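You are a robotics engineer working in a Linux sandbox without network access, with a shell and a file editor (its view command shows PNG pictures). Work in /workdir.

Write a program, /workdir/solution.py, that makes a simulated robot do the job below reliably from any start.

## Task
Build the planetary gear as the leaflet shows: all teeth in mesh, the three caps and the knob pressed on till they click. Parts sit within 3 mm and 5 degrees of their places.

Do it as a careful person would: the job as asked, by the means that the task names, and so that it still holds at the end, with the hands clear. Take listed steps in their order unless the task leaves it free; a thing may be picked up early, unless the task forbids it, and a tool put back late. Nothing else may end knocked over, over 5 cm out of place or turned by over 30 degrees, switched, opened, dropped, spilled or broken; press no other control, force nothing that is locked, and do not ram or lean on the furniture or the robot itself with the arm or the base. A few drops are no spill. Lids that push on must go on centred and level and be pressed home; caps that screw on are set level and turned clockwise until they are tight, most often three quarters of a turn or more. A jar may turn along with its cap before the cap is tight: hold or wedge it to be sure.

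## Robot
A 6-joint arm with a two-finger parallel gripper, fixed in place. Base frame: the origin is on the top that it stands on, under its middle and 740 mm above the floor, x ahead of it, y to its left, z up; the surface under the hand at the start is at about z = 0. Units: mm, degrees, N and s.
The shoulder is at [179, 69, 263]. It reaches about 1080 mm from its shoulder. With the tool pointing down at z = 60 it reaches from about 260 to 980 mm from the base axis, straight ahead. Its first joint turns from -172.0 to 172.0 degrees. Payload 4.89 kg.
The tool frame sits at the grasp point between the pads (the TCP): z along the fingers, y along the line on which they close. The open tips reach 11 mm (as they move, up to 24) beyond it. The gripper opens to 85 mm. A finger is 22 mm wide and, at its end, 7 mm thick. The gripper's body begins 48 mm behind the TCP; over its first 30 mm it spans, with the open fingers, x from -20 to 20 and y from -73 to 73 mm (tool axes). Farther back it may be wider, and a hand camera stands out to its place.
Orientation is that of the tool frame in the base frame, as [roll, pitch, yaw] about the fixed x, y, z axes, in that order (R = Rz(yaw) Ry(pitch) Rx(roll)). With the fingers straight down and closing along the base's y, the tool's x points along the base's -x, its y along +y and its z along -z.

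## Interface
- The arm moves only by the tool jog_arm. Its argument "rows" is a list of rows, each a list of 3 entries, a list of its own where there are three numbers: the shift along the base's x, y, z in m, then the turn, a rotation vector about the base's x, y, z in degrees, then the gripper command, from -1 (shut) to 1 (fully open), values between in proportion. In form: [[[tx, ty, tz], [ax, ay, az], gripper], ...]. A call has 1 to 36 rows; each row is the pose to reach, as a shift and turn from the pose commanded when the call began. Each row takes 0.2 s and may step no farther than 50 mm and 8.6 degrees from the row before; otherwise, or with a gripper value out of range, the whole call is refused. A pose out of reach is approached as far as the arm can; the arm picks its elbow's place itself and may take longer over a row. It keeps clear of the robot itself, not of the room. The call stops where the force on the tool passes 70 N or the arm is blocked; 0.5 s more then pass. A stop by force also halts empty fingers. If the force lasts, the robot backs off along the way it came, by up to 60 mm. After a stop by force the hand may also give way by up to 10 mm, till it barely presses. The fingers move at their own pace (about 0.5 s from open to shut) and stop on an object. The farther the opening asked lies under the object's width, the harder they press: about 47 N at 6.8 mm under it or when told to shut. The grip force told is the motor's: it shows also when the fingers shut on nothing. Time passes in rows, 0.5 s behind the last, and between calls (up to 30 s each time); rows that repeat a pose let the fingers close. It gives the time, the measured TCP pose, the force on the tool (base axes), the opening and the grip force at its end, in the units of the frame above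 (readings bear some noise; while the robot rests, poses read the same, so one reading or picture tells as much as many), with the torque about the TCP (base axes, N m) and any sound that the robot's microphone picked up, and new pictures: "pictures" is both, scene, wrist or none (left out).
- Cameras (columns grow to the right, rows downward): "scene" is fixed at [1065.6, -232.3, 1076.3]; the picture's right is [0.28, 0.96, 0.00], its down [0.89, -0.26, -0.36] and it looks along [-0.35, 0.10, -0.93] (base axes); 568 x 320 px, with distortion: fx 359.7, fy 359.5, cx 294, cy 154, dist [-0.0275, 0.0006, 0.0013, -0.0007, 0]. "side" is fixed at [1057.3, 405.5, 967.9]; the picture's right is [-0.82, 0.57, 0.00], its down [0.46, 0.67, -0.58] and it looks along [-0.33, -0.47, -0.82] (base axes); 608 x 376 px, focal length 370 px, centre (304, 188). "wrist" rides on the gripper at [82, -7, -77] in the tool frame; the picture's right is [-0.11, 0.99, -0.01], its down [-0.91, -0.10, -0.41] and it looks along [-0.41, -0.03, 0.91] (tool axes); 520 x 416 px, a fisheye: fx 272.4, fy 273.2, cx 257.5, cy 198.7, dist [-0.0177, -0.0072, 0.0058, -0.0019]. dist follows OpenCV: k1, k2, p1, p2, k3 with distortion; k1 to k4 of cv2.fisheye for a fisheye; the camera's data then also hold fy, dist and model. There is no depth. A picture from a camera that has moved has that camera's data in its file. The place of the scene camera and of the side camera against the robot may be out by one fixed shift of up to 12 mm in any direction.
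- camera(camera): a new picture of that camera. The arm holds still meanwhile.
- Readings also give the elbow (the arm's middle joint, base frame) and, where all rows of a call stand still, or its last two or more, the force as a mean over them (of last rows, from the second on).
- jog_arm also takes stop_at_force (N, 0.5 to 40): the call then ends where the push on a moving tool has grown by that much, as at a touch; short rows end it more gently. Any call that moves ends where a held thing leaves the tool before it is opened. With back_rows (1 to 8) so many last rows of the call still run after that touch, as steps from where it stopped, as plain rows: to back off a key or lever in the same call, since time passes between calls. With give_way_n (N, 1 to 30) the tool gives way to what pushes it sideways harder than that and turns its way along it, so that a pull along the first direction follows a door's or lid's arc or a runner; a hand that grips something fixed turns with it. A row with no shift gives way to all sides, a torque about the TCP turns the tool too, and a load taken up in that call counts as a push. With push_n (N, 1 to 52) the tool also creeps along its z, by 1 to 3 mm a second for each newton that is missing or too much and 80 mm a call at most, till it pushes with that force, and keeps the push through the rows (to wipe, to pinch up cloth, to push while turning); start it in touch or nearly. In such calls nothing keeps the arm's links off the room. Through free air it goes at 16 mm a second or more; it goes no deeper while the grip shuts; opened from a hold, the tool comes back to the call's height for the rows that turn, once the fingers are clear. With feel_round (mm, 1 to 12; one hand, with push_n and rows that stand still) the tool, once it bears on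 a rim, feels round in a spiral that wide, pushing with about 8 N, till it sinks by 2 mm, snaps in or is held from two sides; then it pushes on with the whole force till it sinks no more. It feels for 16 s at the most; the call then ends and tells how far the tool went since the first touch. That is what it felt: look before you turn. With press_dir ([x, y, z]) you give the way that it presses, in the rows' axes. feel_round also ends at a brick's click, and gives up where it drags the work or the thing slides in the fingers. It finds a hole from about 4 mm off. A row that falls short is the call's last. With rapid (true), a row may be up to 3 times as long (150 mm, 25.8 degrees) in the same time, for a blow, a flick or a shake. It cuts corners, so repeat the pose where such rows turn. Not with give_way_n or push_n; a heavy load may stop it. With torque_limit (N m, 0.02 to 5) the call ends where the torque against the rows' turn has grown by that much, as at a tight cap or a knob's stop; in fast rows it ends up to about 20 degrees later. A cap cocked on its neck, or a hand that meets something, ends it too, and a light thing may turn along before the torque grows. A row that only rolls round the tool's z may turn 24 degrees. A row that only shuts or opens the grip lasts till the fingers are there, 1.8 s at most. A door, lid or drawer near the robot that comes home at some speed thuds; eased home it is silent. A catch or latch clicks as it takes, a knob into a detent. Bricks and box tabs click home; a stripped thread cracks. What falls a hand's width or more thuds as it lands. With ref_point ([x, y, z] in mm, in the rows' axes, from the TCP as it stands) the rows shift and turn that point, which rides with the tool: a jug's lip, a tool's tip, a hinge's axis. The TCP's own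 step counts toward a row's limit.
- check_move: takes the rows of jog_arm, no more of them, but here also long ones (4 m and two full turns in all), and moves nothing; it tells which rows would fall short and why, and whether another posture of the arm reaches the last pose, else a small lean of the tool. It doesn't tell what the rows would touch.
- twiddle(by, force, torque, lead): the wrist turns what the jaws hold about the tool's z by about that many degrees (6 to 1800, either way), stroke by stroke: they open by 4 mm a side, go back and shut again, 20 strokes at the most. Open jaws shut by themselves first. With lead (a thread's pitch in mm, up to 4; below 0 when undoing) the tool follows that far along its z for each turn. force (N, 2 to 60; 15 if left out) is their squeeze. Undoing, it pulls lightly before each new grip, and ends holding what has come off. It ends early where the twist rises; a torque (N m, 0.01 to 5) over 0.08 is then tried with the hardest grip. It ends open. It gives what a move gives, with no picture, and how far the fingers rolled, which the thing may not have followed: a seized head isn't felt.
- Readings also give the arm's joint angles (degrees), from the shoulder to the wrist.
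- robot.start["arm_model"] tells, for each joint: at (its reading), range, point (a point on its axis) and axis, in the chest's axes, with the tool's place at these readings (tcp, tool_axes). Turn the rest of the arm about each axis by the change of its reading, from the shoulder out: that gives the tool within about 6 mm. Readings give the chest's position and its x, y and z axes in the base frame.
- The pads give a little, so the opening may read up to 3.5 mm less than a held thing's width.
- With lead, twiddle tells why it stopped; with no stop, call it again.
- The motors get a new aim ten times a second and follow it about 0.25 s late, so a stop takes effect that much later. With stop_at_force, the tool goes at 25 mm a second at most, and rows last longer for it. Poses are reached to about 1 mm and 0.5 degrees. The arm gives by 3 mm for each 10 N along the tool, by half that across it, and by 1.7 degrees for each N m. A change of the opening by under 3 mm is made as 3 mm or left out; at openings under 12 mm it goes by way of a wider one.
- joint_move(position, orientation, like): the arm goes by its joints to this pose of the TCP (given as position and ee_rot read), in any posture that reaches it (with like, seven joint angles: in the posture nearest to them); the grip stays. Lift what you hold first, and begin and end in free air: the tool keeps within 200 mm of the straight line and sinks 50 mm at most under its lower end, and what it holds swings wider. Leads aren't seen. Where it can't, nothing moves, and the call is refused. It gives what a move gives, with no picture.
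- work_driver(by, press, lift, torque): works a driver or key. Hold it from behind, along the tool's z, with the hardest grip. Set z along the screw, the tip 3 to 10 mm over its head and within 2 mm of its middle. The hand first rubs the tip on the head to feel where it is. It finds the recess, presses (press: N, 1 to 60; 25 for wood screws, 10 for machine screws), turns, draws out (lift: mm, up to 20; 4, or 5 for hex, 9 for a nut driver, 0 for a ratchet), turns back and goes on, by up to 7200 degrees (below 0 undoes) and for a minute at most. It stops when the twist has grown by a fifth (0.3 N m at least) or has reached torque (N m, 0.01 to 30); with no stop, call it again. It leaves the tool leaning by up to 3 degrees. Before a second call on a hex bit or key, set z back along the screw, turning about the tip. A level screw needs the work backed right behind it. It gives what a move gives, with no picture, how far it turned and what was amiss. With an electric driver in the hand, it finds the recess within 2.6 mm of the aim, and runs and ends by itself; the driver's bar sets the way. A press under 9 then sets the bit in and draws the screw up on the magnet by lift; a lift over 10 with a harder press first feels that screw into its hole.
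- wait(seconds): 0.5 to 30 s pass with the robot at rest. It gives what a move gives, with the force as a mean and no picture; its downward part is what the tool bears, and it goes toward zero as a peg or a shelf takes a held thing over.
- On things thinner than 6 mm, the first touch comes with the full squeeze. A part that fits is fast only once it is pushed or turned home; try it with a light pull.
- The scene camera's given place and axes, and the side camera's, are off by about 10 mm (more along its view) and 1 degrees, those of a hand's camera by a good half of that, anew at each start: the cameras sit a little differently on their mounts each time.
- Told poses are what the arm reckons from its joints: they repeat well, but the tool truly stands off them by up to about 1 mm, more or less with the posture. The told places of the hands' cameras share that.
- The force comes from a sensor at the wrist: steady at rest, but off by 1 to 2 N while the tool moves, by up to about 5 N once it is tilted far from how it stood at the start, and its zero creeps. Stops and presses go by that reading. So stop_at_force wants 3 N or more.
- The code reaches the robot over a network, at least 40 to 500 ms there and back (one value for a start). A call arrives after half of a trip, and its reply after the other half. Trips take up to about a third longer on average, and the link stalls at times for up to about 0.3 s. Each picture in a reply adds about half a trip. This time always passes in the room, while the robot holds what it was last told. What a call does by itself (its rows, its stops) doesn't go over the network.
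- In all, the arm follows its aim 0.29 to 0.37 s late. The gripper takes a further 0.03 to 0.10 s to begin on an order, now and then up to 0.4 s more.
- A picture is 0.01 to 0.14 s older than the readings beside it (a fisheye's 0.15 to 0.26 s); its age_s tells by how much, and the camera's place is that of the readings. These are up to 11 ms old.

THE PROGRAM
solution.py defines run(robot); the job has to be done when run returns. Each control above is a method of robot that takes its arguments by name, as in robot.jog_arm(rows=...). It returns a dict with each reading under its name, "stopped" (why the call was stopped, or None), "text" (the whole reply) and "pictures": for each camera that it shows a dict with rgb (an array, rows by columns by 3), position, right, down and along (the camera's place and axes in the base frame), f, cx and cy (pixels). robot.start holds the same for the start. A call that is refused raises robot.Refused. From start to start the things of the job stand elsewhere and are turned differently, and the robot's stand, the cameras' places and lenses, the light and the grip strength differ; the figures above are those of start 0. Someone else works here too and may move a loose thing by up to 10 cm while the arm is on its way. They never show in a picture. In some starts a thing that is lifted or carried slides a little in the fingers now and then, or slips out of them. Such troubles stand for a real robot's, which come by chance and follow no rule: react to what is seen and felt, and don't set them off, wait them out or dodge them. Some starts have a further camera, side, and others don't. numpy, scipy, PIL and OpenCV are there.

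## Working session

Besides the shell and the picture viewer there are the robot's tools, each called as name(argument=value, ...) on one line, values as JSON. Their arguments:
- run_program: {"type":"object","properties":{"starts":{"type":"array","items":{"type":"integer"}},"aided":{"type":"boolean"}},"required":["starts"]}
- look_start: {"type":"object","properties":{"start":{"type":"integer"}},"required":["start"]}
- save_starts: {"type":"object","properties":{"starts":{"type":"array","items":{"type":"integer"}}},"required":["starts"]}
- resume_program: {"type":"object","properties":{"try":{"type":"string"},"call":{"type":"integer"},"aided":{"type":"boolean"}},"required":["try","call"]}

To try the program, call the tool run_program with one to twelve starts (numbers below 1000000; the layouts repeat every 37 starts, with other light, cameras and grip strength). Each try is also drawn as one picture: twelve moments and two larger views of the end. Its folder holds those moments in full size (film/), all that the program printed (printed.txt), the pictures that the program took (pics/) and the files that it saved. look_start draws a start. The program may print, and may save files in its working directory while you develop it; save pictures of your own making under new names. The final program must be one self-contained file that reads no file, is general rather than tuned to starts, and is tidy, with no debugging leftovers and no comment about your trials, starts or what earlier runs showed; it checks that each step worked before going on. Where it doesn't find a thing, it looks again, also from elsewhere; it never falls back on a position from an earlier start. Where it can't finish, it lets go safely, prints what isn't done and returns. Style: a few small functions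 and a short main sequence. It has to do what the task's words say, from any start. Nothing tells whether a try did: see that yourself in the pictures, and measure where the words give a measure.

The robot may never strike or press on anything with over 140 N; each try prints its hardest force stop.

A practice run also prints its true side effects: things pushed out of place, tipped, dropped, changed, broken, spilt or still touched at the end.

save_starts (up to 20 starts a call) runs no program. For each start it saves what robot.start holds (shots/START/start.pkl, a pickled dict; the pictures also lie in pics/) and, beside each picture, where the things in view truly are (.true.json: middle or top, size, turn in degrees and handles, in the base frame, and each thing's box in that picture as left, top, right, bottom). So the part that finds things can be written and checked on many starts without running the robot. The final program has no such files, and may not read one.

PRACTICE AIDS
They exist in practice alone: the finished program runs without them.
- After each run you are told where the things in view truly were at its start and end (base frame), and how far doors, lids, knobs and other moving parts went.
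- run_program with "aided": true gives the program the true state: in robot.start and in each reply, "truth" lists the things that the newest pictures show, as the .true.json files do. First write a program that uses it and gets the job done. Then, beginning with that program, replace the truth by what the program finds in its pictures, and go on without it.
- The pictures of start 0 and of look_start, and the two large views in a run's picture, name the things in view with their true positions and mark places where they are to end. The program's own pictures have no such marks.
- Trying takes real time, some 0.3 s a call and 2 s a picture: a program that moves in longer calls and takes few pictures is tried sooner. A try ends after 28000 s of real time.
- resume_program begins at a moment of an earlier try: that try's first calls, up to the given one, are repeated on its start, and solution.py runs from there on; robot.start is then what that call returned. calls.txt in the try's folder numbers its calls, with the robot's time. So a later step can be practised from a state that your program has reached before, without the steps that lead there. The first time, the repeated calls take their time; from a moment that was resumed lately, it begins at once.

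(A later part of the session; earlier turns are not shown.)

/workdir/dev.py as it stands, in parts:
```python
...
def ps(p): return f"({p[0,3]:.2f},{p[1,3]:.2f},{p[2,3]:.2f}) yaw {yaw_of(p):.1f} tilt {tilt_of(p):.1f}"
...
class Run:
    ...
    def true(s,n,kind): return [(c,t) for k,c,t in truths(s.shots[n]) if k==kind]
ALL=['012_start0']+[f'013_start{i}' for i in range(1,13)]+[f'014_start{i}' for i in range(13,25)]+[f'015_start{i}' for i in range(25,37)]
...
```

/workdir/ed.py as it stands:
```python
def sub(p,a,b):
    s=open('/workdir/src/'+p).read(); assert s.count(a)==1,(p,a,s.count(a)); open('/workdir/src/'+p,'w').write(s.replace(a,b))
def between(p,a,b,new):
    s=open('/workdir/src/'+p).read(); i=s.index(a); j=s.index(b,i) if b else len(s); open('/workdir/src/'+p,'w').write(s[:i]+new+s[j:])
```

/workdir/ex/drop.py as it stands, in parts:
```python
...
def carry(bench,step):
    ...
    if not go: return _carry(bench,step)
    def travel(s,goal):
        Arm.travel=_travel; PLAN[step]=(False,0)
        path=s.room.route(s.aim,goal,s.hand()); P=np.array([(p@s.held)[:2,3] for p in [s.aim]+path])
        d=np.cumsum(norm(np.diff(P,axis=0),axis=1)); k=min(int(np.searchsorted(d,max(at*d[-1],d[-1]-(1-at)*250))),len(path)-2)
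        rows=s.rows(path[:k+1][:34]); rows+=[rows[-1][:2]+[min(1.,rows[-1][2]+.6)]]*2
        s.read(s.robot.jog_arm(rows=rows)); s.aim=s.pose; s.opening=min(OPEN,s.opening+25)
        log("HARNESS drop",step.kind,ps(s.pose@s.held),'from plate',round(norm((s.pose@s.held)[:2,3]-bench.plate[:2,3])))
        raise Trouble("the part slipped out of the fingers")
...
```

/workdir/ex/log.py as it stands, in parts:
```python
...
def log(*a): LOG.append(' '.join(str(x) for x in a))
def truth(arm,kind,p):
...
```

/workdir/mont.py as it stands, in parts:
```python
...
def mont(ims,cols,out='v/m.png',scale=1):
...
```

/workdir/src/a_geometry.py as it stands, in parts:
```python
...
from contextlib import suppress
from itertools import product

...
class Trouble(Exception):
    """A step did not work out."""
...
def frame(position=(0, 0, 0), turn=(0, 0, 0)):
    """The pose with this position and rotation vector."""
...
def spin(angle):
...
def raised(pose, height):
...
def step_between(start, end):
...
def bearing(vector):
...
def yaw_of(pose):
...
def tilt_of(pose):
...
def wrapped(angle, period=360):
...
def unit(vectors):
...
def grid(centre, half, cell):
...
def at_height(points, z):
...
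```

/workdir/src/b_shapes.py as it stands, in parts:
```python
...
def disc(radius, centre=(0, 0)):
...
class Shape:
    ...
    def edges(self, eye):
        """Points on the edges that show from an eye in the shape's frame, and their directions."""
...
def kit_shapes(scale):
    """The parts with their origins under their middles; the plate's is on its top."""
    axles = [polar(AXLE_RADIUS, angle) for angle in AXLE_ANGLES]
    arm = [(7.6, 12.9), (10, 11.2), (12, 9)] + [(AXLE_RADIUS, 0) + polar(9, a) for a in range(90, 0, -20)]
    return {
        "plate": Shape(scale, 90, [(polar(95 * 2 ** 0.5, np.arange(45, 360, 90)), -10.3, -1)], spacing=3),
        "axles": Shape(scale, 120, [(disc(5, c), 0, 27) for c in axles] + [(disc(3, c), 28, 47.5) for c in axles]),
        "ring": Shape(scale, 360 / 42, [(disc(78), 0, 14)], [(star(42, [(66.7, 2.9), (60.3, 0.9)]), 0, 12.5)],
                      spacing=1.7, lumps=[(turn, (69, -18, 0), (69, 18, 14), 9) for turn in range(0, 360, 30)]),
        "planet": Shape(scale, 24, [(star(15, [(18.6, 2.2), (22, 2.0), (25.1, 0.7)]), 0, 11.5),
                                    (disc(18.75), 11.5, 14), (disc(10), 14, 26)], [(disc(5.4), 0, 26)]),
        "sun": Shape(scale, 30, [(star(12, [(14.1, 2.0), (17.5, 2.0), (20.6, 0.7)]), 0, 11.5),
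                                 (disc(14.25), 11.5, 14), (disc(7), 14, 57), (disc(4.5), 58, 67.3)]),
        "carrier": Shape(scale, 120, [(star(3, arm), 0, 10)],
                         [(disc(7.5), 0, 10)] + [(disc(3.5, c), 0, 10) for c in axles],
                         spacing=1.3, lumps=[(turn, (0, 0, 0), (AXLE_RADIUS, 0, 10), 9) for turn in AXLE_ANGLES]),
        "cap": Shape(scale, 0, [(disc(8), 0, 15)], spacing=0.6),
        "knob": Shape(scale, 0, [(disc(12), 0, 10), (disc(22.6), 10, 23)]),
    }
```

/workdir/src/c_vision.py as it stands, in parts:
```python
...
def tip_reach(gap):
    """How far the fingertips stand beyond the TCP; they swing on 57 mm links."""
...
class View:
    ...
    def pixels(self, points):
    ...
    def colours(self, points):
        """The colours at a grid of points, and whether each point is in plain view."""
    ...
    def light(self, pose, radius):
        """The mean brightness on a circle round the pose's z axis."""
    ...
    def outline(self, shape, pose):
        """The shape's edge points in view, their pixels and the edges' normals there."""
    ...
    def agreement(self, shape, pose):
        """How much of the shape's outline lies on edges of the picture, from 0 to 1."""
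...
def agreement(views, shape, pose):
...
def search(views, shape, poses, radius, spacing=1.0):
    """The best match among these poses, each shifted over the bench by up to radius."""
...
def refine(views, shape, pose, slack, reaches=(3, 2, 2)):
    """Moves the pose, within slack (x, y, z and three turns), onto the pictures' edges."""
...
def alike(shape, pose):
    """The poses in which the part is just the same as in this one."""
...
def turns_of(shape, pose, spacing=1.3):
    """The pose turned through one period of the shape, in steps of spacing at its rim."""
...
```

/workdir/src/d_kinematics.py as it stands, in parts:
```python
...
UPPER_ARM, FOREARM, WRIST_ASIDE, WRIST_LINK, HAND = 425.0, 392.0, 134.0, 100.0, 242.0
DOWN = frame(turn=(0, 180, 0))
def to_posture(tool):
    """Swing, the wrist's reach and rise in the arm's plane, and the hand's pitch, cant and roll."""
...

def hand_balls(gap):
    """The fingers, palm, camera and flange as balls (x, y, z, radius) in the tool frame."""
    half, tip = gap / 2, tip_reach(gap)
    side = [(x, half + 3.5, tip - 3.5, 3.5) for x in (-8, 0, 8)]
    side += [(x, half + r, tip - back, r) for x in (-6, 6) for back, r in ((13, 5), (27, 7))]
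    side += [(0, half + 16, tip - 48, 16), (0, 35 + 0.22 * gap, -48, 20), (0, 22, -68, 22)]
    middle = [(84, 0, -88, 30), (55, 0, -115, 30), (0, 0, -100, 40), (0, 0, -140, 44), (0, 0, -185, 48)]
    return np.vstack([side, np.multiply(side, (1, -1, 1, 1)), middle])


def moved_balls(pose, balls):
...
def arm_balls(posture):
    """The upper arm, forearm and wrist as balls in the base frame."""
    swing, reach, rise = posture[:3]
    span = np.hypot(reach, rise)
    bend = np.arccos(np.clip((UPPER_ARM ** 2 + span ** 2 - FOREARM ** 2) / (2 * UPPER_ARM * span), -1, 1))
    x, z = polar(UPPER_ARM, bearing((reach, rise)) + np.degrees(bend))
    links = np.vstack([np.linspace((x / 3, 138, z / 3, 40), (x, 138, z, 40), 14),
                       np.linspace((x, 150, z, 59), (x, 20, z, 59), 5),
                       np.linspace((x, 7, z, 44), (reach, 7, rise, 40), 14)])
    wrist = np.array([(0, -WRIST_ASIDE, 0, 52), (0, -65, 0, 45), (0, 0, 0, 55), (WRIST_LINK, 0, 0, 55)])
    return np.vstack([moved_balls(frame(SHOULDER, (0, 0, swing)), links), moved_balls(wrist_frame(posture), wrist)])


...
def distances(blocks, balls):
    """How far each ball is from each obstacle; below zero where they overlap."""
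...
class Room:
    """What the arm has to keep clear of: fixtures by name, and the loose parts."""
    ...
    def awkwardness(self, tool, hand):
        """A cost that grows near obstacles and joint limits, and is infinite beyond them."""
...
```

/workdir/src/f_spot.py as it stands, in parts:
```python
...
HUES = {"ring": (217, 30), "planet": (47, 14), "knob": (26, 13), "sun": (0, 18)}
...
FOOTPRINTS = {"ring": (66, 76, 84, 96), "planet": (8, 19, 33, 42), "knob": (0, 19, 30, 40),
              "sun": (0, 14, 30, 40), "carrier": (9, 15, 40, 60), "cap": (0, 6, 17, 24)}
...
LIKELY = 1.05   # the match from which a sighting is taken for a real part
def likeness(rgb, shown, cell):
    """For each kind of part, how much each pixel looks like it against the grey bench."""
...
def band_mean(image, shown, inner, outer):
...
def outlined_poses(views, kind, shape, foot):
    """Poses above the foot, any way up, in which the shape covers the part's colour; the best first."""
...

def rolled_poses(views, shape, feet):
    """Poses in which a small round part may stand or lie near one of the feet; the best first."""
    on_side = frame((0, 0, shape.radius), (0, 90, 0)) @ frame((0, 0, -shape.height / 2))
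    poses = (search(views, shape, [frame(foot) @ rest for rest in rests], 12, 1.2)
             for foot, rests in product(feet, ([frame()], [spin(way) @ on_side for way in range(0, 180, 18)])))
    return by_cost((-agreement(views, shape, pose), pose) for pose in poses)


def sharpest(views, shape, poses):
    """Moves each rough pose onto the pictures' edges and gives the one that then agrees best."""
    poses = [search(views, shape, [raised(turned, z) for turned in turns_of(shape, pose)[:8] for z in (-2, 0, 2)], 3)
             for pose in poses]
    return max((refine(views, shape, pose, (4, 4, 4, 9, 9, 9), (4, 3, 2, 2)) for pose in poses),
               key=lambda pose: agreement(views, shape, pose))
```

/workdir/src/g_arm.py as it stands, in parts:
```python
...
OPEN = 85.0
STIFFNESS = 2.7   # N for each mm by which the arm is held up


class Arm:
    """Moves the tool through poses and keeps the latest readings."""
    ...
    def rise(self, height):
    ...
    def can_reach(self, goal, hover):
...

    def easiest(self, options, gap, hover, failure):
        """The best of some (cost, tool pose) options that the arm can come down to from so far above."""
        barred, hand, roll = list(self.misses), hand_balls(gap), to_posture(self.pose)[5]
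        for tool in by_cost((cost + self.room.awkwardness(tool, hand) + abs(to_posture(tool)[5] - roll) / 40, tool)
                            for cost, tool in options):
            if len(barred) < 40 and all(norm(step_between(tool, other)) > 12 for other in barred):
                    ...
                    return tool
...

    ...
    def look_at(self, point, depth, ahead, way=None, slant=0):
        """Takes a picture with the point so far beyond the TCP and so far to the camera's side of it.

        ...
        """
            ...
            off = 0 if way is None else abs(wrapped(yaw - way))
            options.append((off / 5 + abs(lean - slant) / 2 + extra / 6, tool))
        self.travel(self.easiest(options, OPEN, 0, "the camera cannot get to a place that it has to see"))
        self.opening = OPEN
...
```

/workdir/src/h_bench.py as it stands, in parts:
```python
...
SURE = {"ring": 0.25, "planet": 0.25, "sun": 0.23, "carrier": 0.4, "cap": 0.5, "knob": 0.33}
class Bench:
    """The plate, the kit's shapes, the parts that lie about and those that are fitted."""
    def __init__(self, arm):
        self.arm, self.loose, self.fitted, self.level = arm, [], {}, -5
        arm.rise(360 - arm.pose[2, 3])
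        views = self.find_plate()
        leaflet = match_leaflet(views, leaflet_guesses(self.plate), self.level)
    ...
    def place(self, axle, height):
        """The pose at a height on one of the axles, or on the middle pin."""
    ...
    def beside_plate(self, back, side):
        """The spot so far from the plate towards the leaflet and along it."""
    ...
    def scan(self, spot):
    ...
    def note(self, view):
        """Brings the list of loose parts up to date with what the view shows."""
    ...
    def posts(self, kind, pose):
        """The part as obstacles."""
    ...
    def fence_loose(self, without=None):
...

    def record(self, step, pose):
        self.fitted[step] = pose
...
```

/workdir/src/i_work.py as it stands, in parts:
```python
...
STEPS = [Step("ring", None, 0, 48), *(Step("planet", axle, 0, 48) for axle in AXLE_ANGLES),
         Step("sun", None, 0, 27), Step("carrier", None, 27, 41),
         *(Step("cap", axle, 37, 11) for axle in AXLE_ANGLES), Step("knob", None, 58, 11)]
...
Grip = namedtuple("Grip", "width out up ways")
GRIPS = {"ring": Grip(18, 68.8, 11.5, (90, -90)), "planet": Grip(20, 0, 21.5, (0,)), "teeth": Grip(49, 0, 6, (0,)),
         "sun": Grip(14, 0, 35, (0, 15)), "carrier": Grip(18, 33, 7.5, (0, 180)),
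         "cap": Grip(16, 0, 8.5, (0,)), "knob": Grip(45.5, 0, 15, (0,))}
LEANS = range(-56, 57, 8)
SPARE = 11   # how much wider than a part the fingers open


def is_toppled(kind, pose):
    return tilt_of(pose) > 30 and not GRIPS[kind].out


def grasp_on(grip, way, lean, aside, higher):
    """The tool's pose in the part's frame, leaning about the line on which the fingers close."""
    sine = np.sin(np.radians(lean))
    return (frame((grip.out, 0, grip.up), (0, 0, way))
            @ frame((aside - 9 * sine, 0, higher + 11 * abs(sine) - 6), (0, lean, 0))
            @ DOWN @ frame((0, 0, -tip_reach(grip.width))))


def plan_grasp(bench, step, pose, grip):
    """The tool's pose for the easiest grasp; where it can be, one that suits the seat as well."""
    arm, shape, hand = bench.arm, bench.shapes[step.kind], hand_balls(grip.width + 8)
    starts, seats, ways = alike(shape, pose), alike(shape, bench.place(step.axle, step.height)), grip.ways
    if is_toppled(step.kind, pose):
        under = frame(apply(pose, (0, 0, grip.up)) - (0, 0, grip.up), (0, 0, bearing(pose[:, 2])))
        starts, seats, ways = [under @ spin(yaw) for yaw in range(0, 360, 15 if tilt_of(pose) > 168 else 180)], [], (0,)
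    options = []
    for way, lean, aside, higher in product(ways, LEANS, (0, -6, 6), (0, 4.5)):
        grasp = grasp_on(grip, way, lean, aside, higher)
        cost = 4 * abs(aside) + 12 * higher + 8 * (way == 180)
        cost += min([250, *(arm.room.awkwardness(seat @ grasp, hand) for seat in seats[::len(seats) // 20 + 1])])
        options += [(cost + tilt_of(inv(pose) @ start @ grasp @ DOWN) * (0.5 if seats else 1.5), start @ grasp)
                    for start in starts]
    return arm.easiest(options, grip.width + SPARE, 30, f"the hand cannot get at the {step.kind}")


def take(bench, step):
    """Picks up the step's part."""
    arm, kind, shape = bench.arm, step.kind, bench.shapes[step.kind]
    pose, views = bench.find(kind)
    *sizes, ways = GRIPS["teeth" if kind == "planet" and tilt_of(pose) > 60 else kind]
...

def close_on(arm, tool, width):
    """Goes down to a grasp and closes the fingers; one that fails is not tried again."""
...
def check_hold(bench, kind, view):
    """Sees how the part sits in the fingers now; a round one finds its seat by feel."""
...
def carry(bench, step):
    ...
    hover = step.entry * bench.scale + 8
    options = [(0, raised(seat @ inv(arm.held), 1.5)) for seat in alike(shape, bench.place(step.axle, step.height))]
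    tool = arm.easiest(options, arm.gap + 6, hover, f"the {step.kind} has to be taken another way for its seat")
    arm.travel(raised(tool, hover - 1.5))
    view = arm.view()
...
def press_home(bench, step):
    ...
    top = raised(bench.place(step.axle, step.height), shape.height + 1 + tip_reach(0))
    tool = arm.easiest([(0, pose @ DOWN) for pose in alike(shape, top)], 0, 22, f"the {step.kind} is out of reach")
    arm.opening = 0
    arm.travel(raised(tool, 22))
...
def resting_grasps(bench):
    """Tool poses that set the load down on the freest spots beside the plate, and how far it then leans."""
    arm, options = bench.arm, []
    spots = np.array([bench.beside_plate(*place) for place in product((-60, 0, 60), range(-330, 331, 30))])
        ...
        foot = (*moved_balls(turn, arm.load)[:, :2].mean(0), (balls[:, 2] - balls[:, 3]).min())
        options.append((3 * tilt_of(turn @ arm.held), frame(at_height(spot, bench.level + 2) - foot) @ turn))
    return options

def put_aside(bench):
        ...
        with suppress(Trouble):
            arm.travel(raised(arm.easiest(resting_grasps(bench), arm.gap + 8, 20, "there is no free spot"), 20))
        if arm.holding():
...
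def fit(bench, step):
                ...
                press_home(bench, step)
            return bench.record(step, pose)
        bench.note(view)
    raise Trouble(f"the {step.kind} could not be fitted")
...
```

View /workdir/v/m.png

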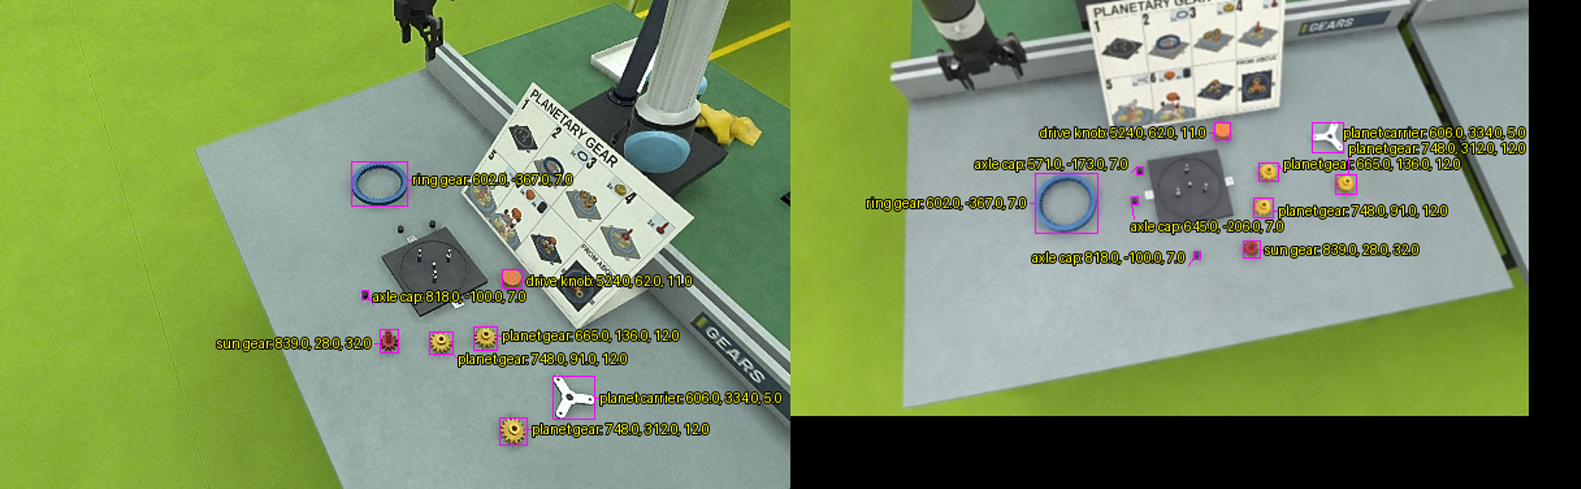

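```bash
cd /workdir && python3 - <<'E'
from ed import *
sub('d_kinematics.py','(0, 0, -100, 40), (0, 0, -140, 44), (0, 0, -185, 48)]','(-8, 0, -105, 46), (-6, 0, -145, 58), (0, 0, -195, 66)]')
sub('d_kinematics.py','np.linspace((x, 150, z, 59)','np.linspace((x, 162, z, 59)')
sub('d_kinematics.py','[(0, -WRIST_ASIDE, 0, 52), (0, -65, 0, 45), (0, 0, 0, 55), (WRIST_LINK, 0, 0, 55)]','[(0, -WRIST_ASIDE, 0, 63), (0, -65, 0, 50), (0, 0, 0, 63), (WRIST_LINK, 0, 0, 70)]')
sub('b_shapes.py','[(disc(12), 0, 10), (disc(22.6), 10, 23)]','[(disc(4.8), 0, 0), (disc(12), 0, 10), (disc(22.6), 10, 23)]')
between('f_spot.py','def rolled_poses',None,'''def rolled_poses(views, shape, feet):
    """The likeliest poses of a small round part that stands or lies near one of the feet."""
    on_side = frame((0, 0, shape.radius), (0, 90, 0)) @ frame((0, 0, -shape.height / 2))
    return [search(views, shape, [frame(foot) @ rest for rest in rests], 21, 1.2)
            for foot, rests in product(feet, ([frame()], [spin(way) @ on_side for way in range(0, 180, 18)]))]


def sharpened(views, shape, pose):
    """A rough pose moved onto the pictures' edges."""
    pose = search(views, shape, [raised(turned, z) for turned in turns_of(shape, pose)[:8] for z in (-2, 0, 2)], 3)
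    return refine(views, shape, pose, (4, 4, 4, 9, 9, 9), (4, 3, 2, 2))


def evidence(views, shape, pose):
    """The agreement, counted the higher the more edges the pose explains."""
    return sum(view.agreement(shape, pose) * len(view.outline(shape, pose)[0]) ** 0.5 for view in views)


''')
# options carry their own finger gap
sub('g_arm.py','''STIFFNESS = 2.7   # N for each mm by which the arm is held up
''','''STIFFNESS = 2.7   # N for each mm by which the arm is held up
Option = namedtuple("Option", "cost tool gap")
''')
between('g_arm.py','    def easiest(','    def travel','''    def easiest(self, options, hover, failure):
        """The best option that the arm can come down to from so far above."""
        barred, roll = list(self.misses), to_posture(self.pose)[5]

        def effort(cost, tool, gap):
            return cost + self.room.awkwardness(tool, hand_balls(gap)) + abs(to_posture(tool)[5] - roll) / 40

        for option in by_cost((effort(*option), option) for option in options):
            if len(barred) < 40 and all(norm(step_between(option.tool, other)) > 12 for other in barred):
                if self.can_reach(option.tool, hover):
                    if hover: log("  chosen", round(option.cost), round(effort(*option)), round(option.gap), to_posture(option.tool), len(barred)) #D
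                    return option
                barred.append(option.tool)
        raise Trouble(failure)

''')
sub('g_arm.py','options.append((off / 5 + abs(lean - slant) / 2 + extra / 6, tool))','options.append(Option(off / 5 + abs(lean - slant) / 2 + extra / 6, tool, OPEN))')
sub('g_arm.py','self.easiest(options, OPEN, 0, "the camera cannot get to a place that it has to see"))','self.easiest(options, 0, "the camera cannot get to a place that it has to see").tool)')
sub('d_kinematics.py','def hand_balls(gap):','@cache\ndef hand_balls(gap):')
sub('a_geometry.py','from itertools','from functools import cache\nfrom itertools')

between('h_bench.py','    def record(',None,'''    def record(self, step, pose, view):
        self.fitted[step], self.mishap = pose, False
        self.arm.room.fixtures.update({(step, k): each for k, each in enumerate(self.posts(step.kind, pose))})
        if step.kind == "carrier":
            self.without_caps = view

    def is_sunk(self, kind, pose):
        """Whether a part in this pose would be inside the bench or something on the plate."""
        rims = moved_balls(pose, at_height(self.shapes[kind].some_rims, 0))
        return distances(list(self.arm.room.fixtures.values()), rims).min() < -5

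    def examine(self, part):
        """Looks closely at a sighting; gives the part's pose and the views that show it."""
        kind = part.kind
        self.fence_loose(without=part)
        view = self.arm.look_at(part.pose[:3, 3], *((125, 40) if kind == "ring" else (105, 70)))
        self.note(view)
        near = [(norm(seen.pose[:2, 3] - part.pose[:2, 3]), seen) for seen in self.loose if seen.kind == kind]
        for seen in by_cost(pair for pair in near if pair[0] < 35):
            plain = view.agreement(self.shapes[kind], seen.pose) > SURE[kind] + 0.1 * (kind == "cap")
            log("  examine", view.n, ps(seen.pose), round(view.agreement(self.shapes[kind], seen.pose), 2)) #D
            pose, views = seen.pose, [view]
            if self.mishap or not plain:
                pose, views = self.look_round(kind, pose[:2, 3], view)
            self.fence_loose(without=seen)
            return self.right_way_up(kind, pose, view), views
        raise Trouble(f"there is no {kind} here")

    def look_round(self, kind, spot, above):
        """Finds a part that lies any way up near the spot, by views from all sides."""
        shape, facing, foot = self.shapes[kind], yaw_of(self.arm.pose) + 180, at_height(spot, self.level)
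        views = [above] + [self.arm.look_at(foot + (0, 0, 15), 80 + shape.radius, 10, facing + turn, -10)
                           for turn in (0, 120, 240)]
        if kind == "cap":
            poses = rolled_poses(views, shape, [foot + (0, 0, z * self.scale) for z in (0, 11.5, 25, 50)])
        else:
            poses = sorted(outlined_poses(views, kind, shape, foot), key=lambda pose: self.is_sunk(kind, pose))
        pose = max((sharpened(views, shape, pose) for pose in poses[:16]),
                   key=lambda pose: evidence(views, shape, pose) * (0.5 if self.is_sunk(kind, pose) else 1))
        log("  any way", views[-1].n, ps(pose), round(agreement(views, shape, pose), 2), truth(self.arm, kind, pose)); REC.append(("any", kind, [v.n for v in views], (spot, 0), pose, list(self.arm.room.fixtures.values()))) #D
        if agreement(views, shape, pose) < 0.5 * SURE[kind]:
            raise Trouble(f"there is no {kind} here")
        return pose, views

    def right_way_up(self, kind, pose, above):
        """Settles which end is the top where the outline cannot tell; a cap has a hole under it."""
        flipped = pose @ frame((0, 0, self.shapes[kind].height), (180, 0, 0))
        if kind in ("ring", "carrier", "cap") and tilt_of(pose) > 90:
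            pose, flipped = flipped, pose
        if kind != "cap":
            return pose
        ends = [(above, flipped)]
        if tilt_of(pose) > 45:
            ends = [(self.arm.look_at(end[:3, 3], 60, 0, bearing(end[:, 2]), -32), end) for end in (flipped, pose)]
        plain = [view.light(end, 1) / view.light(end, 5.5) for view, end in ends] + [0.7]
        log("  ends", [v.n for v, _ in ends], np.array(plain)); REC.append(("ends", [(v.n, e) for v, e in ends])) #D
        return pose if plain[0] > plain[1] else flipped

    def cap_among_gears(self):
        """Finds a cap on the plate, which is as dark as it is, by what has changed there."""
        self.arm.travel(self.without_caps.tool)
        view, ground = self.arm.view(), apply(self.plate, at_height(grid(0, 95 * self.scale, 1), 12))
        (old, was_shown), (new, shown) = self.without_caps.colours(ground), view.colours(ground)
        for cap in (apply(pose, (0, 0, 7)) for step, pose in self.fitted.items() if step.kind == "cap"):
            shown &= norm(view.pixels(ground) - view.pixels(cap), axis=-1) > 22
        ratio = np.log((new + 20) / (old + 20))
        change = np.minimum(norm(ratio - np.median(ratio[shown], axis=0), axis=-1), 0.5)
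        change = band_mean(change, shown & was_shown, 0, 8)
        spot = ground.reshape(-1, 3)[change.argmax()]
        log("  change", self.without_caps.n, view.n, spot, change.max(), np.percentile(change, 95), truth(self.arm, "cap", frame(spot))) #D
        if change.max() < 0.2:
            raise Trouble("nothing has fallen on the plate")
        above = self.arm.look_at(spot, 105, 70)
        pose, views = self.look_round("cap", spot[:2], above)
        return self.right_way_up("cap", pose, above), views

    def find(self, kind):
        """The pose of a loose part of this kind and close views of it; searches the bench if need be."""
        if kind == "cap" and self.mishap:
            with suppress(Trouble):
                return self.cap_among_gears()
        places = [(0, 0), (0, -330), (0, 330), *product((-130, 90), (-450, -170, 170, 450))]
        empty = []
        while places:
            least = LIKELY - 0.08 * max(9 - len(places), 0)
            parts = by_cost((norm(part.pose[:2, 3] - self.plate[:2, 3]) - 2000 * min(part.match, 1.1), part)
                            for part in self.loose if part.kind == kind and part.match > least
                            and all(norm(part.pose[:2, 3] - spot) > 20 for spot in empty))
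            if parts and len(empty) < 15:
                empty.append(parts[0].pose[:2, 3])
                with suppress(Trouble):
                    return self.examine(parts[0])
            else:
                self.scan(self.beside_plate(*places.pop(0)))
        raise Trouble(f"no {kind} is in sight")


''')
sub('h_bench.py','''        self.arm, self.loose, self.fitted, self.level = arm, [], {}, -5
''','''        self.arm, self.loose, self.fitted, self.level = arm, [], {}, -5
        self.mishap, self.without_caps = False, None
''')
between('i_work.py','GRIPS = {','def close_on','''GRIPS = {"ring": Grip(18, 68.8, 11.5, (90, -90)), "planet": Grip(20, 0, 21.5, (0,)),
         "sun": Grip(14, 0, 35, (0, 15)), "carrier": Grip(18, 33, 7.5, (0, 180)),
         "cap": Grip(16, 0, 8.5, (0,)), "knob": Grip(45.5, 0, 15, (0,))}
LEANS = range(-56, 57, 8)
SPARE = 8   # how much wider than a part the fingers open


def is_toppled(kind, pose):
    return tilt_of(pose) > 30 and not GRIPS[kind].out


def pinches(width):
    """Ways to close the fingers along y on something at the origin: leaning, a little aside or higher."""
    for lean, aside, higher in product(LEANS, (0, -6, 6), (0, 4.5)):
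        sine = np.sin(np.radians(lean))
        tips = frame((aside - 9 * sine, 0, higher + 11 * abs(sine) - 6), (0, lean, 0)) @ DOWN
        yield Option(4 * abs(aside) + 12 * higher, tips @ frame((0, 0, -tip_reach(width))), width + SPARE)


def usual_grasps(bench, step, pose):
    """Grasps at the part's best place; those that suit its seat as well are the cheapest."""
    shape, (*sizes, ways) = bench.shapes[step.kind], GRIPS[step.kind]
    width, out, up = np.multiply(sizes, bench.scale)
    seats = alike(shape, bench.place(step.axle, step.height))
    for way, (cost, pinch, gap) in product(ways, pinches(width)):
        grasp = frame((out, 0, up), (0, 0, way)) @ pinch
        at_seat = [bench.arm.room.awkwardness(seat @ grasp, hand_balls(gap)) for seat in seats[::len(seats) // 20 + 1]]
        cost += min(250, *at_seat) + tilt_of(grasp @ DOWN) / 2 + 8 * (way == 180)
        yield from (Option(cost, start @ grasp, gap) for start in alike(shape, pose))


def other_grasps(shape, pose):
    """Grasps on a fallen round part, across it or end to end; those from its top's side are the cheapest."""
    lines = [(360, shape.height, frame((0, 0, shape.height / 2), (turn, 0, 0))) for turn in (90, -90)]
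    lines += [(300, 2 * radius, frame((0, 0, up), (0, 0, turn))) for _, low, high, radius in shape.lumps
              for up in np.arange(low[2] + 6, high[2] - 3, 11) for turn in range(0, 360, 15)]
    pose = pose @ spin(bearing(pose[2]))
    for base, width, line in lines:
        across, middle = (pose @ line)[:3, 1], (pose @ line)[:3, 3]
        slope = np.degrees(np.arcsin(np.clip(across[2], -1, 1)))
        level = frame(middle, (0, 0, bearing(across) - 90)) @ frame(turn=(slope, 0, 0))
        for cost, pinch, gap in pinches(width) if abs(slope) < 40 else ():
            yield Option(base + cost + abs(slope) + 1.5 * tilt_of(inv(pose) @ level @ pinch @ DOWN), level @ pinch, gap)


def plan_grasp(bench, step, pose):
    """The tool's pose in the part's frame for the easiest grasp, and the part's width there."""
    options = [] if is_toppled(step.kind, pose) else list(usual_grasps(bench, step, pose))
    if not options or bench.mishap and not GRIPS[step.kind].out:
        options += other_grasps(bench.shapes[step.kind], pose)
    best = bench.arm.easiest(options, 30, f"the hand cannot get at the {step.kind}")
    return inv(pose) @ best.tool, best.gap - SPARE


def take(bench, step):
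    """Picks up the step's part."""
    arm, kind, shape = bench.arm, step.kind, bench.shapes[step.kind]
    pose, views = bench.find(kind)
    arm.room.loose += bench.posts(kind, pose)
    grasp, width = plan_grasp(bench, step, pose)
    arm.opening = width + 24
    lowest = moved_balls(pose @ grasp, hand_balls(width))[:, 2].min()
    arm.travel(raised(pose @ grasp, apply(pose, shape.some_rims)[:, 2].max() - lowest + 16))
    close = arm.view()
    pose = refine([*views, close], shape, pose, (5, 5, 0.3, 0, 0, 5 * (not is_toppled(kind, pose))))
    log("  part", kind, views[0].n, close.n, ps(pose), round(agreement(views, shape, pose), 2), round(close.agreement(shape, pose), 2), truth(arm, kind, pose)); REC.append(("table", kind, views[0].n, close.n, pose)) #D
    if close.agreement(shape, pose) < 0.5 * min(agreement(views, shape, pose), 0.5):
        raise Trouble(f"the {kind} has moved")
    bench.fence_loose()
    close_on(arm, pose @ grasp, width)
    arm.held = inv(arm.pose) @ pose
    arm.held[1, 3] = inv(grasp)[1, 3]
    arm.load = moved_balls(arm.held, at_height(shape.some_rims, 2))
    arm.rise(25 if norm(pose[:2, 3] - bench.plate[:2, 3]) > 50 + shape.radius else 60)
    if is_toppled(kind, pose):
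        raise Trouble(f"the {kind} has to be stood upright first")
    check_hold(bench, kind, arm.view())


''')
sub('i_work.py','''    options = [(0, raised(seat @ inv(arm.held), 1.5)) for seat in alike(shape, bench.place(step.axle, step.height))]
    tool = arm.easiest(options, arm.gap + 6, hover, f"the {step.kind} has to be taken another way for its seat")
''','''    options = [Option(0, raised(seat @ inv(arm.held), 1.5), arm.gap + 6)
               for seat in alike(shape, bench.place(step.axle, step.height))]
    tool = arm.easiest(options, hover, f"the {step.kind} has to be taken another way for its seat").tool
''')
sub('i_work.py','''    tool = arm.easiest([(0, pose @ DOWN) for pose in alike(shape, top)], 0, 22, f"the {step.kind} is out of reach")
''','''    options = [Option(0, pose @ DOWN, 0) for pose in alike(shape, top)]
    tool = arm.easiest(options, 22, f"the {step.kind} is out of reach").tool
''')
sub('i_work.py','''        options.append((3 * tilt_of(turn @ arm.held), frame(at_height(spot, bench.level + 2) - foot) @ turn))
    return options''','''        yield Option(3 * tilt_of(turn @ arm.held), frame(at_height(spot, bench.level + 2) - foot) @ turn, arm.gap + 8)''')
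sub('i_work.py','''    """Tool poses that set the load down on the freest spots beside the plate, and how far it then leans."""
    arm, options = bench.arm, []''','''    """Ways to set the load down on the freest spots beside the plate; the more upright, the cheaper."""
    arm = bench.arm''')
sub('i_work.py','arm.easiest(resting_grasps(bench), arm.gap + 8, 20, "there is no free spot"), 20)','arm.easiest(resting_grasps(bench), 20, "there is no free spot").tool, 20)')
sub('i_work.py','return bench.record(step, pose)\n','return bench.record(step, pose, view)\n        bench.mishap = True\n')
E
./build.sh dev ex/drop.py
cat > t19.py <<'E'
from dev import *
import dev
REC=[]; LOG=[]
dev.log=lambda *a: LOG.append(' '.join(map(str,a))); dev.truth=lambda *a:''; dev.REC=REC
def mk(R,fx,V):
    it=iter(V[1:])
    b=Bench.__new__(Bench); b.shapes,b.level,b.scale,b.plate,b.mishap=R.shapes,R.level,R.scale,R.plate,True
    a=b.arm=Arm.__new__(Arm); a.pose=a.aim=V[-1].tool; a.room=Room(); a.room.fixtures=dict(enumerate(fx)); a.look_at=lambda *x: next(it)
    a.misses=[]; a.gap=a.opening=85.; a.load=np.zeros((0,4))
    class Rb: 
        def check_move(s,**k): return ''
    a.robot=Rb(); return b
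if __name__=='__main__':
  for name in sys.argv[1:]:
    R=Run(name); done=set()
    for e in [e for e in R.rec if e[0]=='any']:
      _,kind,ns,seen,pose,fx=e; spot=seen[0] if isinstance(seen,tuple) else seen[:2,3]; sh=R.shapes[kind]
      T=[(c,t) for j in ns for c,t in R.true(j,kind) if t['tilt'] or c[2]<R.level+45]
      if not T: continue
      c,t=min(T,key=lambda x:norm(x[0][:2]-spot))
      if isinstance(seen,tuple) and seen[1]>50: spot=c[:2]+3
      if norm(c[:2]-spot)>40 or (kind,*(c//4)) in done: continue
      done.add((kind,*(c//4)))
      V=[R.view(n) for n in ns]; b=mk(R,fx,V); t0=time.time()
      with suppress(Trouble): b.look_round(kind,spot,V[0])
      p=REC[-1][4]; t1=time.time(); out=''
      if norm(c[:2]-R.plate[:2,3])<100 and kind not in('ring','carrier'):
        b.arm.room.loose=b.posts(kind,p)
        try: plan_grasp(b,[s for s in STEPS if s.kind==kind][-1],p); out=LOG[-1]
        except Trouble: out='NO GRASP'
      print(name[4:],ns[-1],kind,(c-apply(p,(0,0,sh.height/2))).round(),'tilt %.0f/%.0f ag %.2f t %.0f %.0f'%(tilt_of(p),t['tilt'],agreement(V,sh,p),t1-t0,time.time()-t1),out[:25],flush=True)
E
export OMP_NUM_THREADS=1; python3 t19.py 018_start{0,1,2,4,6} > v/a.txt & python3 t19.py 018_start{8,9,10,11,15,21} 017_start1 > v/b.txt; wait; cat v/a.txt v/b.txt
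```

```text
1409 solution.py
unused: ['__getattr__', '_fit']
start0 19 ring [-0. -0.  0.] tilt 177/3 ag 0.34 t 14 0 
start0 77 cap [-1. -0. -0.] tilt 90/90 ag 0.47 t 4 0 
start0 101 knob [-0.  0.  1.] tilt 81/80 ag 0.34 t 3 1   chosen 504 696 30 [ -5.
start1 53 cap [-0.  0.  0.] tilt 89/90 ag 0.44 t 4 0 
start2 48 carrier [-0.  0. -0.] tilt 0/0 ag 0.60 t 8 0 
start2 84 cap [-1.  0.  0.] tilt 89/90 ag 0.46 t 3 0 
start2 104 knob [-0. -0.  0.] tilt 31/32 ag 0.39 t 3 2   chosen 401 580 51 [-29.
start4 19 ring [0. 0. 1.] tilt 177/3 ag 0.36 t 16 0 
start4 51 sun [0. 0. 1.] tilt 106/106 ag 0.26 t 9 0 
start4 74 carrier [-0. -0. -0.] tilt 163/17 ag 0.60 t 8 0 
start4 110 knob [-2.  3. -0.] tilt 27/180 ag 0.21 t 3 3   chosen 46 165 56 [-33.3
start4 122 knob [-0.  1.  9.] tilt 11/180 ag 0.27 t 3 3   chosen 49 210 56 [ -12.
start4 131 knob [-0. -0. -0.] tilt 57/58 ag 0.34 t 3 1   chosen 386 885 33 [-32.
start6 18 ring [ 0. -1.  1.] tilt 173/7 ag 0.36 t 15 0 
start6 71 cap [ 1. -0.  0.] tilt 90/90 ag 0.50 t 4 0 
start6 90 knob [ 1. -1.  1.] tilt 154/154 ag 0.36 t 3 2   chosen 483 574 56 [ 64.
start6 97 knob [ 0. -0.  0.] tilt 151/150 ag 0.36 t 3 2   chosen 478 577 56 [ 65.
start8 41 sun [-0. -0.  0.] tilt 90/90 ag 0.26 t 8 2   chosen 387 477 18 [ 18.
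start8 96 cap [ 16.  -9. -25.] tilt 1/87 ag 0.38 t 4 2   chosen 60 125 25 [  2.2
start9 48 cap [ 1. -0. -0.] tilt 88/90 ag 0.50 t 4 0 
start9 84 cap [-0.  0. -1.] tilt 2/180 ag 0.37 t 4 2   chosen 142 333 24 [  3.
start9 91 cap [ 1.  1. -0.] tilt 88/90 ag 0.52 t 4 0 
start9 119 knob [-0. -0.  1.] tilt 179/180 ag 0.45 t 3 0 
start10 28 planet [-0. -0. -1.] tilt 22/22 ag 0.38 t 9 3   chosen 61 117 29 [ -8.7
start10 87 cap [-0.  0.  1.] tilt 6/0 ag 0.33 t 4 2   chosen 137 317 25 [-34.
start11 51 planet [-1.  0. -1.] tilt 0/0 ag 0.33 t 9 3   chosen 94 164 28 [-40.2
start11 97 cap [-2.  1. -1.] tilt 89/90 ag 0.37 t 3 0 
start15 18 ring [ 0. -0.  0.] tilt 174/6 ag 0.37 t 15 0 
start15 66 cap [-1. -0. -0.] tilt 90/90 ag 0.48 t 4 0 
start15 99 knob [0. 0. 1.] tilt 180/180 ag 0.43 t 3 2   chosen 486 608 33 [ -2.
start15 106 knob [ 0. -1.  0.] tilt 47/48 ag 0.35 t 3 0 
start21 19 ring [ 0. -1.  1.] tilt 175/5 ag 0.39 t 15 0 
start21 48 sun [0. 0. 0.] tilt 88/89 ag 0.28 t 8 2   chosen 384 498 17 [ 17.
start1 23 planet [-0.  1. -2.] tilt 0/0 ag 0.39 t 8 3   chosen 69 156 28 [ 12.7
start1 89 planet [ 0.  1. -2.] tilt 0/0 ag 0.40 t 8 3   chosen 73 158 28 [ 15.0
```

```bash
cd /workdir && cat > t24.py <<'E'
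from t19 import *
R=Run('018_start4')
for e in [e for e in R.rec if e[0]=='any' and e[2][-1] in (110,122)]:
    _,kind,ns,seen,pose,fx=e; V=[R.view(n) for n in ns]; b=mk(R,fx,V); sh=R.shapes[kind]; foot=at_height(seen[0],R.level)
    print(R.true(ns[0],kind)[0][0])
    for i,p in enumerate(outlined_poses(V,kind,sh,foot)):
        q=sharpened(V,sh,p)
        if i<3 or tilt_of(p)>110: print(i,apply(p,(0,0,12)).round(),round(tilt_of(p)),b.is_sunk(kind,p),'->',apply(q,(0,0,12)).round(),round(tilt_of(q)),b.is_sunk(kind,q),round(evidence(V,sh,q),1))
    ims=[]
    for v in V:
        rgb,shown=v.colours(at_height(grid(foot[:2],70*1.6,1.6),foot[2])); ims+=[np.uint8(rgb[...,::-1]),np.uint8(np.dstack([likeness(rgb,shown,1.6)[kind]]*3)*255)]
mont(ims,8)
E
OMP_NUM_THREADS=1 python3 t24.py
```

```text
[ 624. -138.   40.]
0 [ 628. -143.   43.] 31 False -> [ 626. -141.   41.] 29 False 12.4
1 [ 628. -143.   43.] 30 False -> [ 626. -141.   39.] 28 False 12.7
2 [ 628. -143.   43.] 31 False -> [ 626. -142.   41.] 29 False 12.0
13 [ 625. -139.   51.] 151 False -> [ 622. -138.   48.] 149 False 11.6
15 [ 624. -139.   51.] 146 False -> [ 621. -137.   47.] 149 False 12.5
16 [ 624. -139.   51.] 150 False -> [ 623. -139.   52.] 152 False 11.3
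17 [ 625. -139.   50.] 150 False -> [ 622. -137.   46.] 153 False 12.8
18 [ 624. -138.   52.] 147 False -> [ 622. -139.   51.] 152 False 10.6
19 [ 624. -139.   52.] 154 False -> [ 623. -139.   50.] 155 False 12.8
20 [ 624. -139.   52.] 144 False -> [ 623. -139.   49.] 141 False 10.6
21 [ 625. -140.   52.] 159 False -> [ 623. -138.   50.] 156 False 13.1
22 [ 624. -139.   53.] 156 False -> [ 623. -139.   51.] 155 False 12.6
23 [ 625. -140.   52.] 158 False -> [ 623. -138.   50.] 156 False 13.0
24 [ 625. -140.   52.] 161 False -> [ 623. -137.   48.] 157 False 13.3
25 [ 626. -140.   53.] 164 False -> [ 626. -139.   51.] 168 False 12.3
27 [ 626. -142.   54.] 163 False -> [ 622. -140.   52.] 165 False 9.5
28 [ 629. -144.   54.] 159 False -> [ 625. -141.   52.] 163 False 12.1
29 [ 628. -144.   55.] 156 False -> [ 625. -142.   57.] 162 False 12.7
[ 628. -136.   40.]
0 [ 631. -141.   40.] 24 False -> [ 631. -139.   38.] 22 False 12.4
1 [ 631. -141.   39.] 23 False -> [ 628. -139.   39.] 26 False 11.5
2 [ 631. -141.   39.] 22 False -> [ 630. -140.   38.] 21 False 12.5
4 [ 630. -137.   49.] 155 False -> [ 627. -139.   46.] 155 False 12.7
7 [ 630. -137.   49.] 156 False -> [ 627. -136.   45.] 165 False 15.5
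9 [ 630. -138.   49.] 161 False -> [ 627. -136.   44.] 167 False 16.3
10 [ 630. -137.   49.] 155 False -> [ 629. -139.   45.] 152 False 13.5
11 [ 630. -137.   49.] 155 False -> [ 627. -139.   46.] 155 False 12.6
12 [ 630. -137.   49.] 156 False -> [ 628. -139.   46.] 155 False 12.9
13 [ 630. -138.   49.] 161 False -> [ 628. -136.   44.] 165 False 14.4
14 [ 630. -138.   49.] 156 False -> [ 628. -139.   46.] 155 False 13.0
15 [ 631. -137.   49.] 158 False -> [ 628. -139.   46.] 155 False 12.8
17 [ 630. -138.   49.] 161 False -> [ 628. -136.   44.] 166 False 14.8
18 [ 631. -138.   50.] 165 False -> [ 629. -137.   48.] 167 False 12.3
19 [ 631. -138.   50.] 163 False -> [ 630. -137.   48.] 163 False 11.9
20 [ 629. -139.   49.] 161 False -> [ 628. -135.   43.] 168 False 16.9
21 [ 628. -138.   49.] 158 False -> [ 628. -136.   44.] 165 False 14.7
24 [ 631. -136.   48.] 149 False -> [ 629. -139.   45.] 151 False 12.8
```

View /workdir/v/m.png

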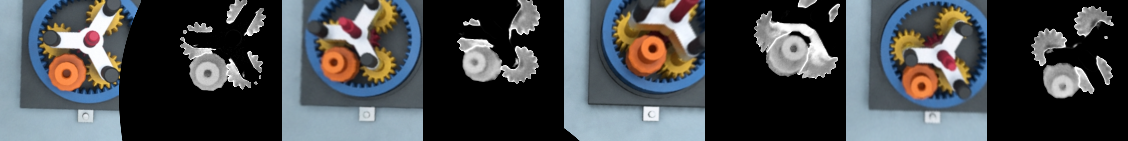

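```bash
cd /workdir && cat > t25.py <<'E'
from dev import *
D={}
for name in ALL:
  try: R=Run(name)
  except Exception: continue
  seen=set()
  for e in R.rec:
    if e[0]=='table' and e[1] in HUES and e[1] not in seen:
        seen.add(e[1]); v=R.view(e[2]); g=grid((0,0),130,2.); d=norm(g,axis=-1)/R.scale
        rgb,sh=v.colours(e[4][:3,3]+at_height(g,22 if e[1]=='knob' else 13)); a,b=FOOTPRINTS[e[1]][:2]
        grey=rgb[sh&(rgb.min(2)>.68*rgb.max(2))]; be=np.percentile(grey,65,axis=0)
        D.setdefault(e[1],[]).append((np.median(rgb[(d>=a)&(d<=b-2)&sh],axis=0),be))
pickle.dump(D,open('v/hues.pkl','wb'))
for p in (0,.3,.5,.7,1):
    print('power',p)
    for k,L in D.items():
        h=wrapped(cv2.cvtColor(np.float32([[(c+6)/(b+6)**p for c,b in L]]),cv2.COLOR_RGB2HSV)[0,:,0]-100)+100
        print('   ',k,len(h),'%.1f sd %.1f  %.0f..%.0f'%(h.mean(),h.std(),h.min(),h.max()),end='')
    print()
E
OMP_NUM_THREADS=1 python3 t25.py
```

```text
power 0
    ring 37 215.9 sd 4.3  207..226    planet 37 45.7 sd 4.3  38..56    sun 36 1.2 sd 6.1  -12..11    knob 27 25.4 sd 5.2  16..37
power 0.3
    ring 37 216.0 sd 3.8  209..224    planet 37 45.1 sd 3.8  38..52    sun 36 1.4 sd 5.8  -12..11    knob 27 25.2 sd 4.6  17..34
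power 0.5
    ring 37 216.0 sd 3.6  209..223    planet 37 44.8 sd 3.6  38..51    sun 36 1.5 sd 5.6  -12..11    knob 27 25.1 sd 4.2  17..33
power 0.7
    ring 37 216.1 sd 3.5  209..222    planet 37 44.5 sd 3.5  38..50    sun 36 1.6 sd 5.5  -12..10    knob 27 24.9 sd 3.9  18..32
power 1
    ring 37 216.1 sd 3.5  209..223    planet 37 44.1 sd 3.5  36..51    sun 36 1.7 sd 5.4  -12..10    knob 27 24.7 sd 3.6  18..32
```

```bash
cd /workdir && python3 - <<'E'
from ed import *
sub('f_spot.py','def rolled_poses','''def level_poses(views, shape, rough):
    """The best upright pose and the best upside-down one near a rough pose."""
    middle = apply(rough, (0, 0, shape.height / 2))
    poses = [frame(middle, (flip, 0, 0)) @ frame((0, 0, -shape.height / 2)) for flip in (0, 180)]
    return [search(views, shape, [raised(turned, z) for turned in turns_of(shape, pose)[:8] for z in range(-15, 10, 3)], 9)
            for pose in poses]


def rolled_poses''')
sub('h_bench.py','''key=lambda pose: self.is_sunk(kind, pose))
        pose = max((sharpened(views, shape, pose) for pose in poses[:16]),''','''key=lambda pose: self.is_sunk(kind, pose))
            poses = poses[:12] + level_poses(views, shape, poses[0])
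        pose = max((sharpened(views, shape, pose) for pose in poses),''')
between('h_bench.py','    def is_sunk','    def examine','''    def is_sunk(self, kind, pose):
        """Whether a part in this pose would be inside the bench or something on the plate."""
        rims = self.shapes[kind].some_rims
        inner = rims + 4.5 * unit(rims.mean(0) - rims)
        return distances(list(self.arm.room.fixtures.values()), moved_balls(pose, at_height(inner, 0))).min() < -2

''')
E
export OMP_NUM_THREADS=1; python3 t19.py 018_start{0,1,2,4,6} > v/a.txt & python3 t19.py 018_start{8,9,10,11,15,21} 017_start1 > v/b.txt; wait; cat v/a.txt v/b.txt | cut -c1-60 | paste - -
```

```text
start0 19 ring [-0. -0.  0.] tilt 177/3 ag 0.34 t 20 0 	start0 77 cap [-1. -0. -0.] tilt 90/90 ag 0.47 t 4 0 
start0 101 knob [-0.  0.  1.] tilt 81/80 ag 0.34 t 3 1   cho	start1 53 cap [-0.  0.  0.] tilt 89/90 ag 0.44 t 4 0 
start2 48 carrier [-0.  0. -0.] tilt 180/0 ag 0.60 t 12 0 	start2 84 cap [-1.  0.  0.] tilt 89/90 ag 0.46 t 3 0 
start2 104 knob [-0. -0.  0.] tilt 31/32 ag 0.39 t 3 2   cho	start4 19 ring [0. 0. 1.] tilt 177/3 ag 0.36 t 22 0 
start4 51 sun [0. 0. 1.] tilt 106/106 ag 0.26 t 13 0 	start4 74 carrier [-0. -0. -0.] tilt 163/17 ag 0.60 t 14 0 
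start4 110 knob [ 0. -0.  1.] tilt 180/180 ag 0.42 t 3 2   c	start4 122 knob [ 0. -0.  2.] tilt 180/180 ag 0.42 t 3 2   c
start4 131 knob [ 2. -2.  4.] tilt 45/58 ag 0.23 t 3 1   cho	start6 18 ring [ 0. -1.  1.] tilt 173/7 ag 0.36 t 22 0 
start6 71 cap [ 1. -0.  0.] tilt 90/90 ag 0.50 t 4 0 	start6 90 knob [ 1. -1.  1.] tilt 154/154 ag 0.36 t 3 2   ch
start6 97 knob [ 0. -0.  0.] tilt 151/150 ag 0.36 t 3 2   ch	start8 41 sun [-0. -0.  0.] tilt 90/90 ag 0.26 t 13 2   chos
start8 96 cap [ 16.  -9. -25.] tilt 1/87 ag 0.38 t 4 2   cho	start9 48 cap [ 1. -0. -0.] tilt 88/90 ag 0.50 t 4 0 
start9 84 cap [-0.  0. -1.] tilt 2/180 ag 0.37 t 4 2   chose	start9 91 cap [ 1.  1. -0.] tilt 88/90 ag 0.52 t 4 0 
start9 119 knob [-0. -0.  1.] tilt 179/180 ag 0.45 t 3 0 	start10 28 planet [-0. -0. -1.] tilt 22/22 ag 0.38 t 14 3   
start10 87 cap [-0.  0.  1.] tilt 6/0 ag 0.33 t 4 2   chosen	start11 51 planet [-1.  0. -1.] tilt 0/0 ag 0.33 t 14 3   ch
start11 97 cap [-2.  1. -1.] tilt 89/90 ag 0.37 t 3 0 	start15 18 ring [ 0. -0.  0.] tilt 174/6 ag 0.37 t 21 0 
start15 66 cap [-1. -0. -0.] tilt 90/90 ag 0.48 t 4 0 	start15 99 knob [0. 0. 1.] tilt 180/180 ag 0.43 t 3 2   chos
start15 106 knob [ 0. -1.  0.] tilt 47/48 ag 0.35 t 3 0 	start21 19 ring [ 0. -1.  1.] tilt 175/5 ag 0.39 t 21 0 
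start21 48 sun [0. 0. 0.] tilt 88/89 ag 0.28 t 13 2   chosen	start1 23 planet [-0.  1. -2.] tilt 0/0 ag 0.39 t 13 3   cho
start1 89 planet [ 0.  1. -2.] tilt 0/0 ag 0.40 t 13 3   cho	
```

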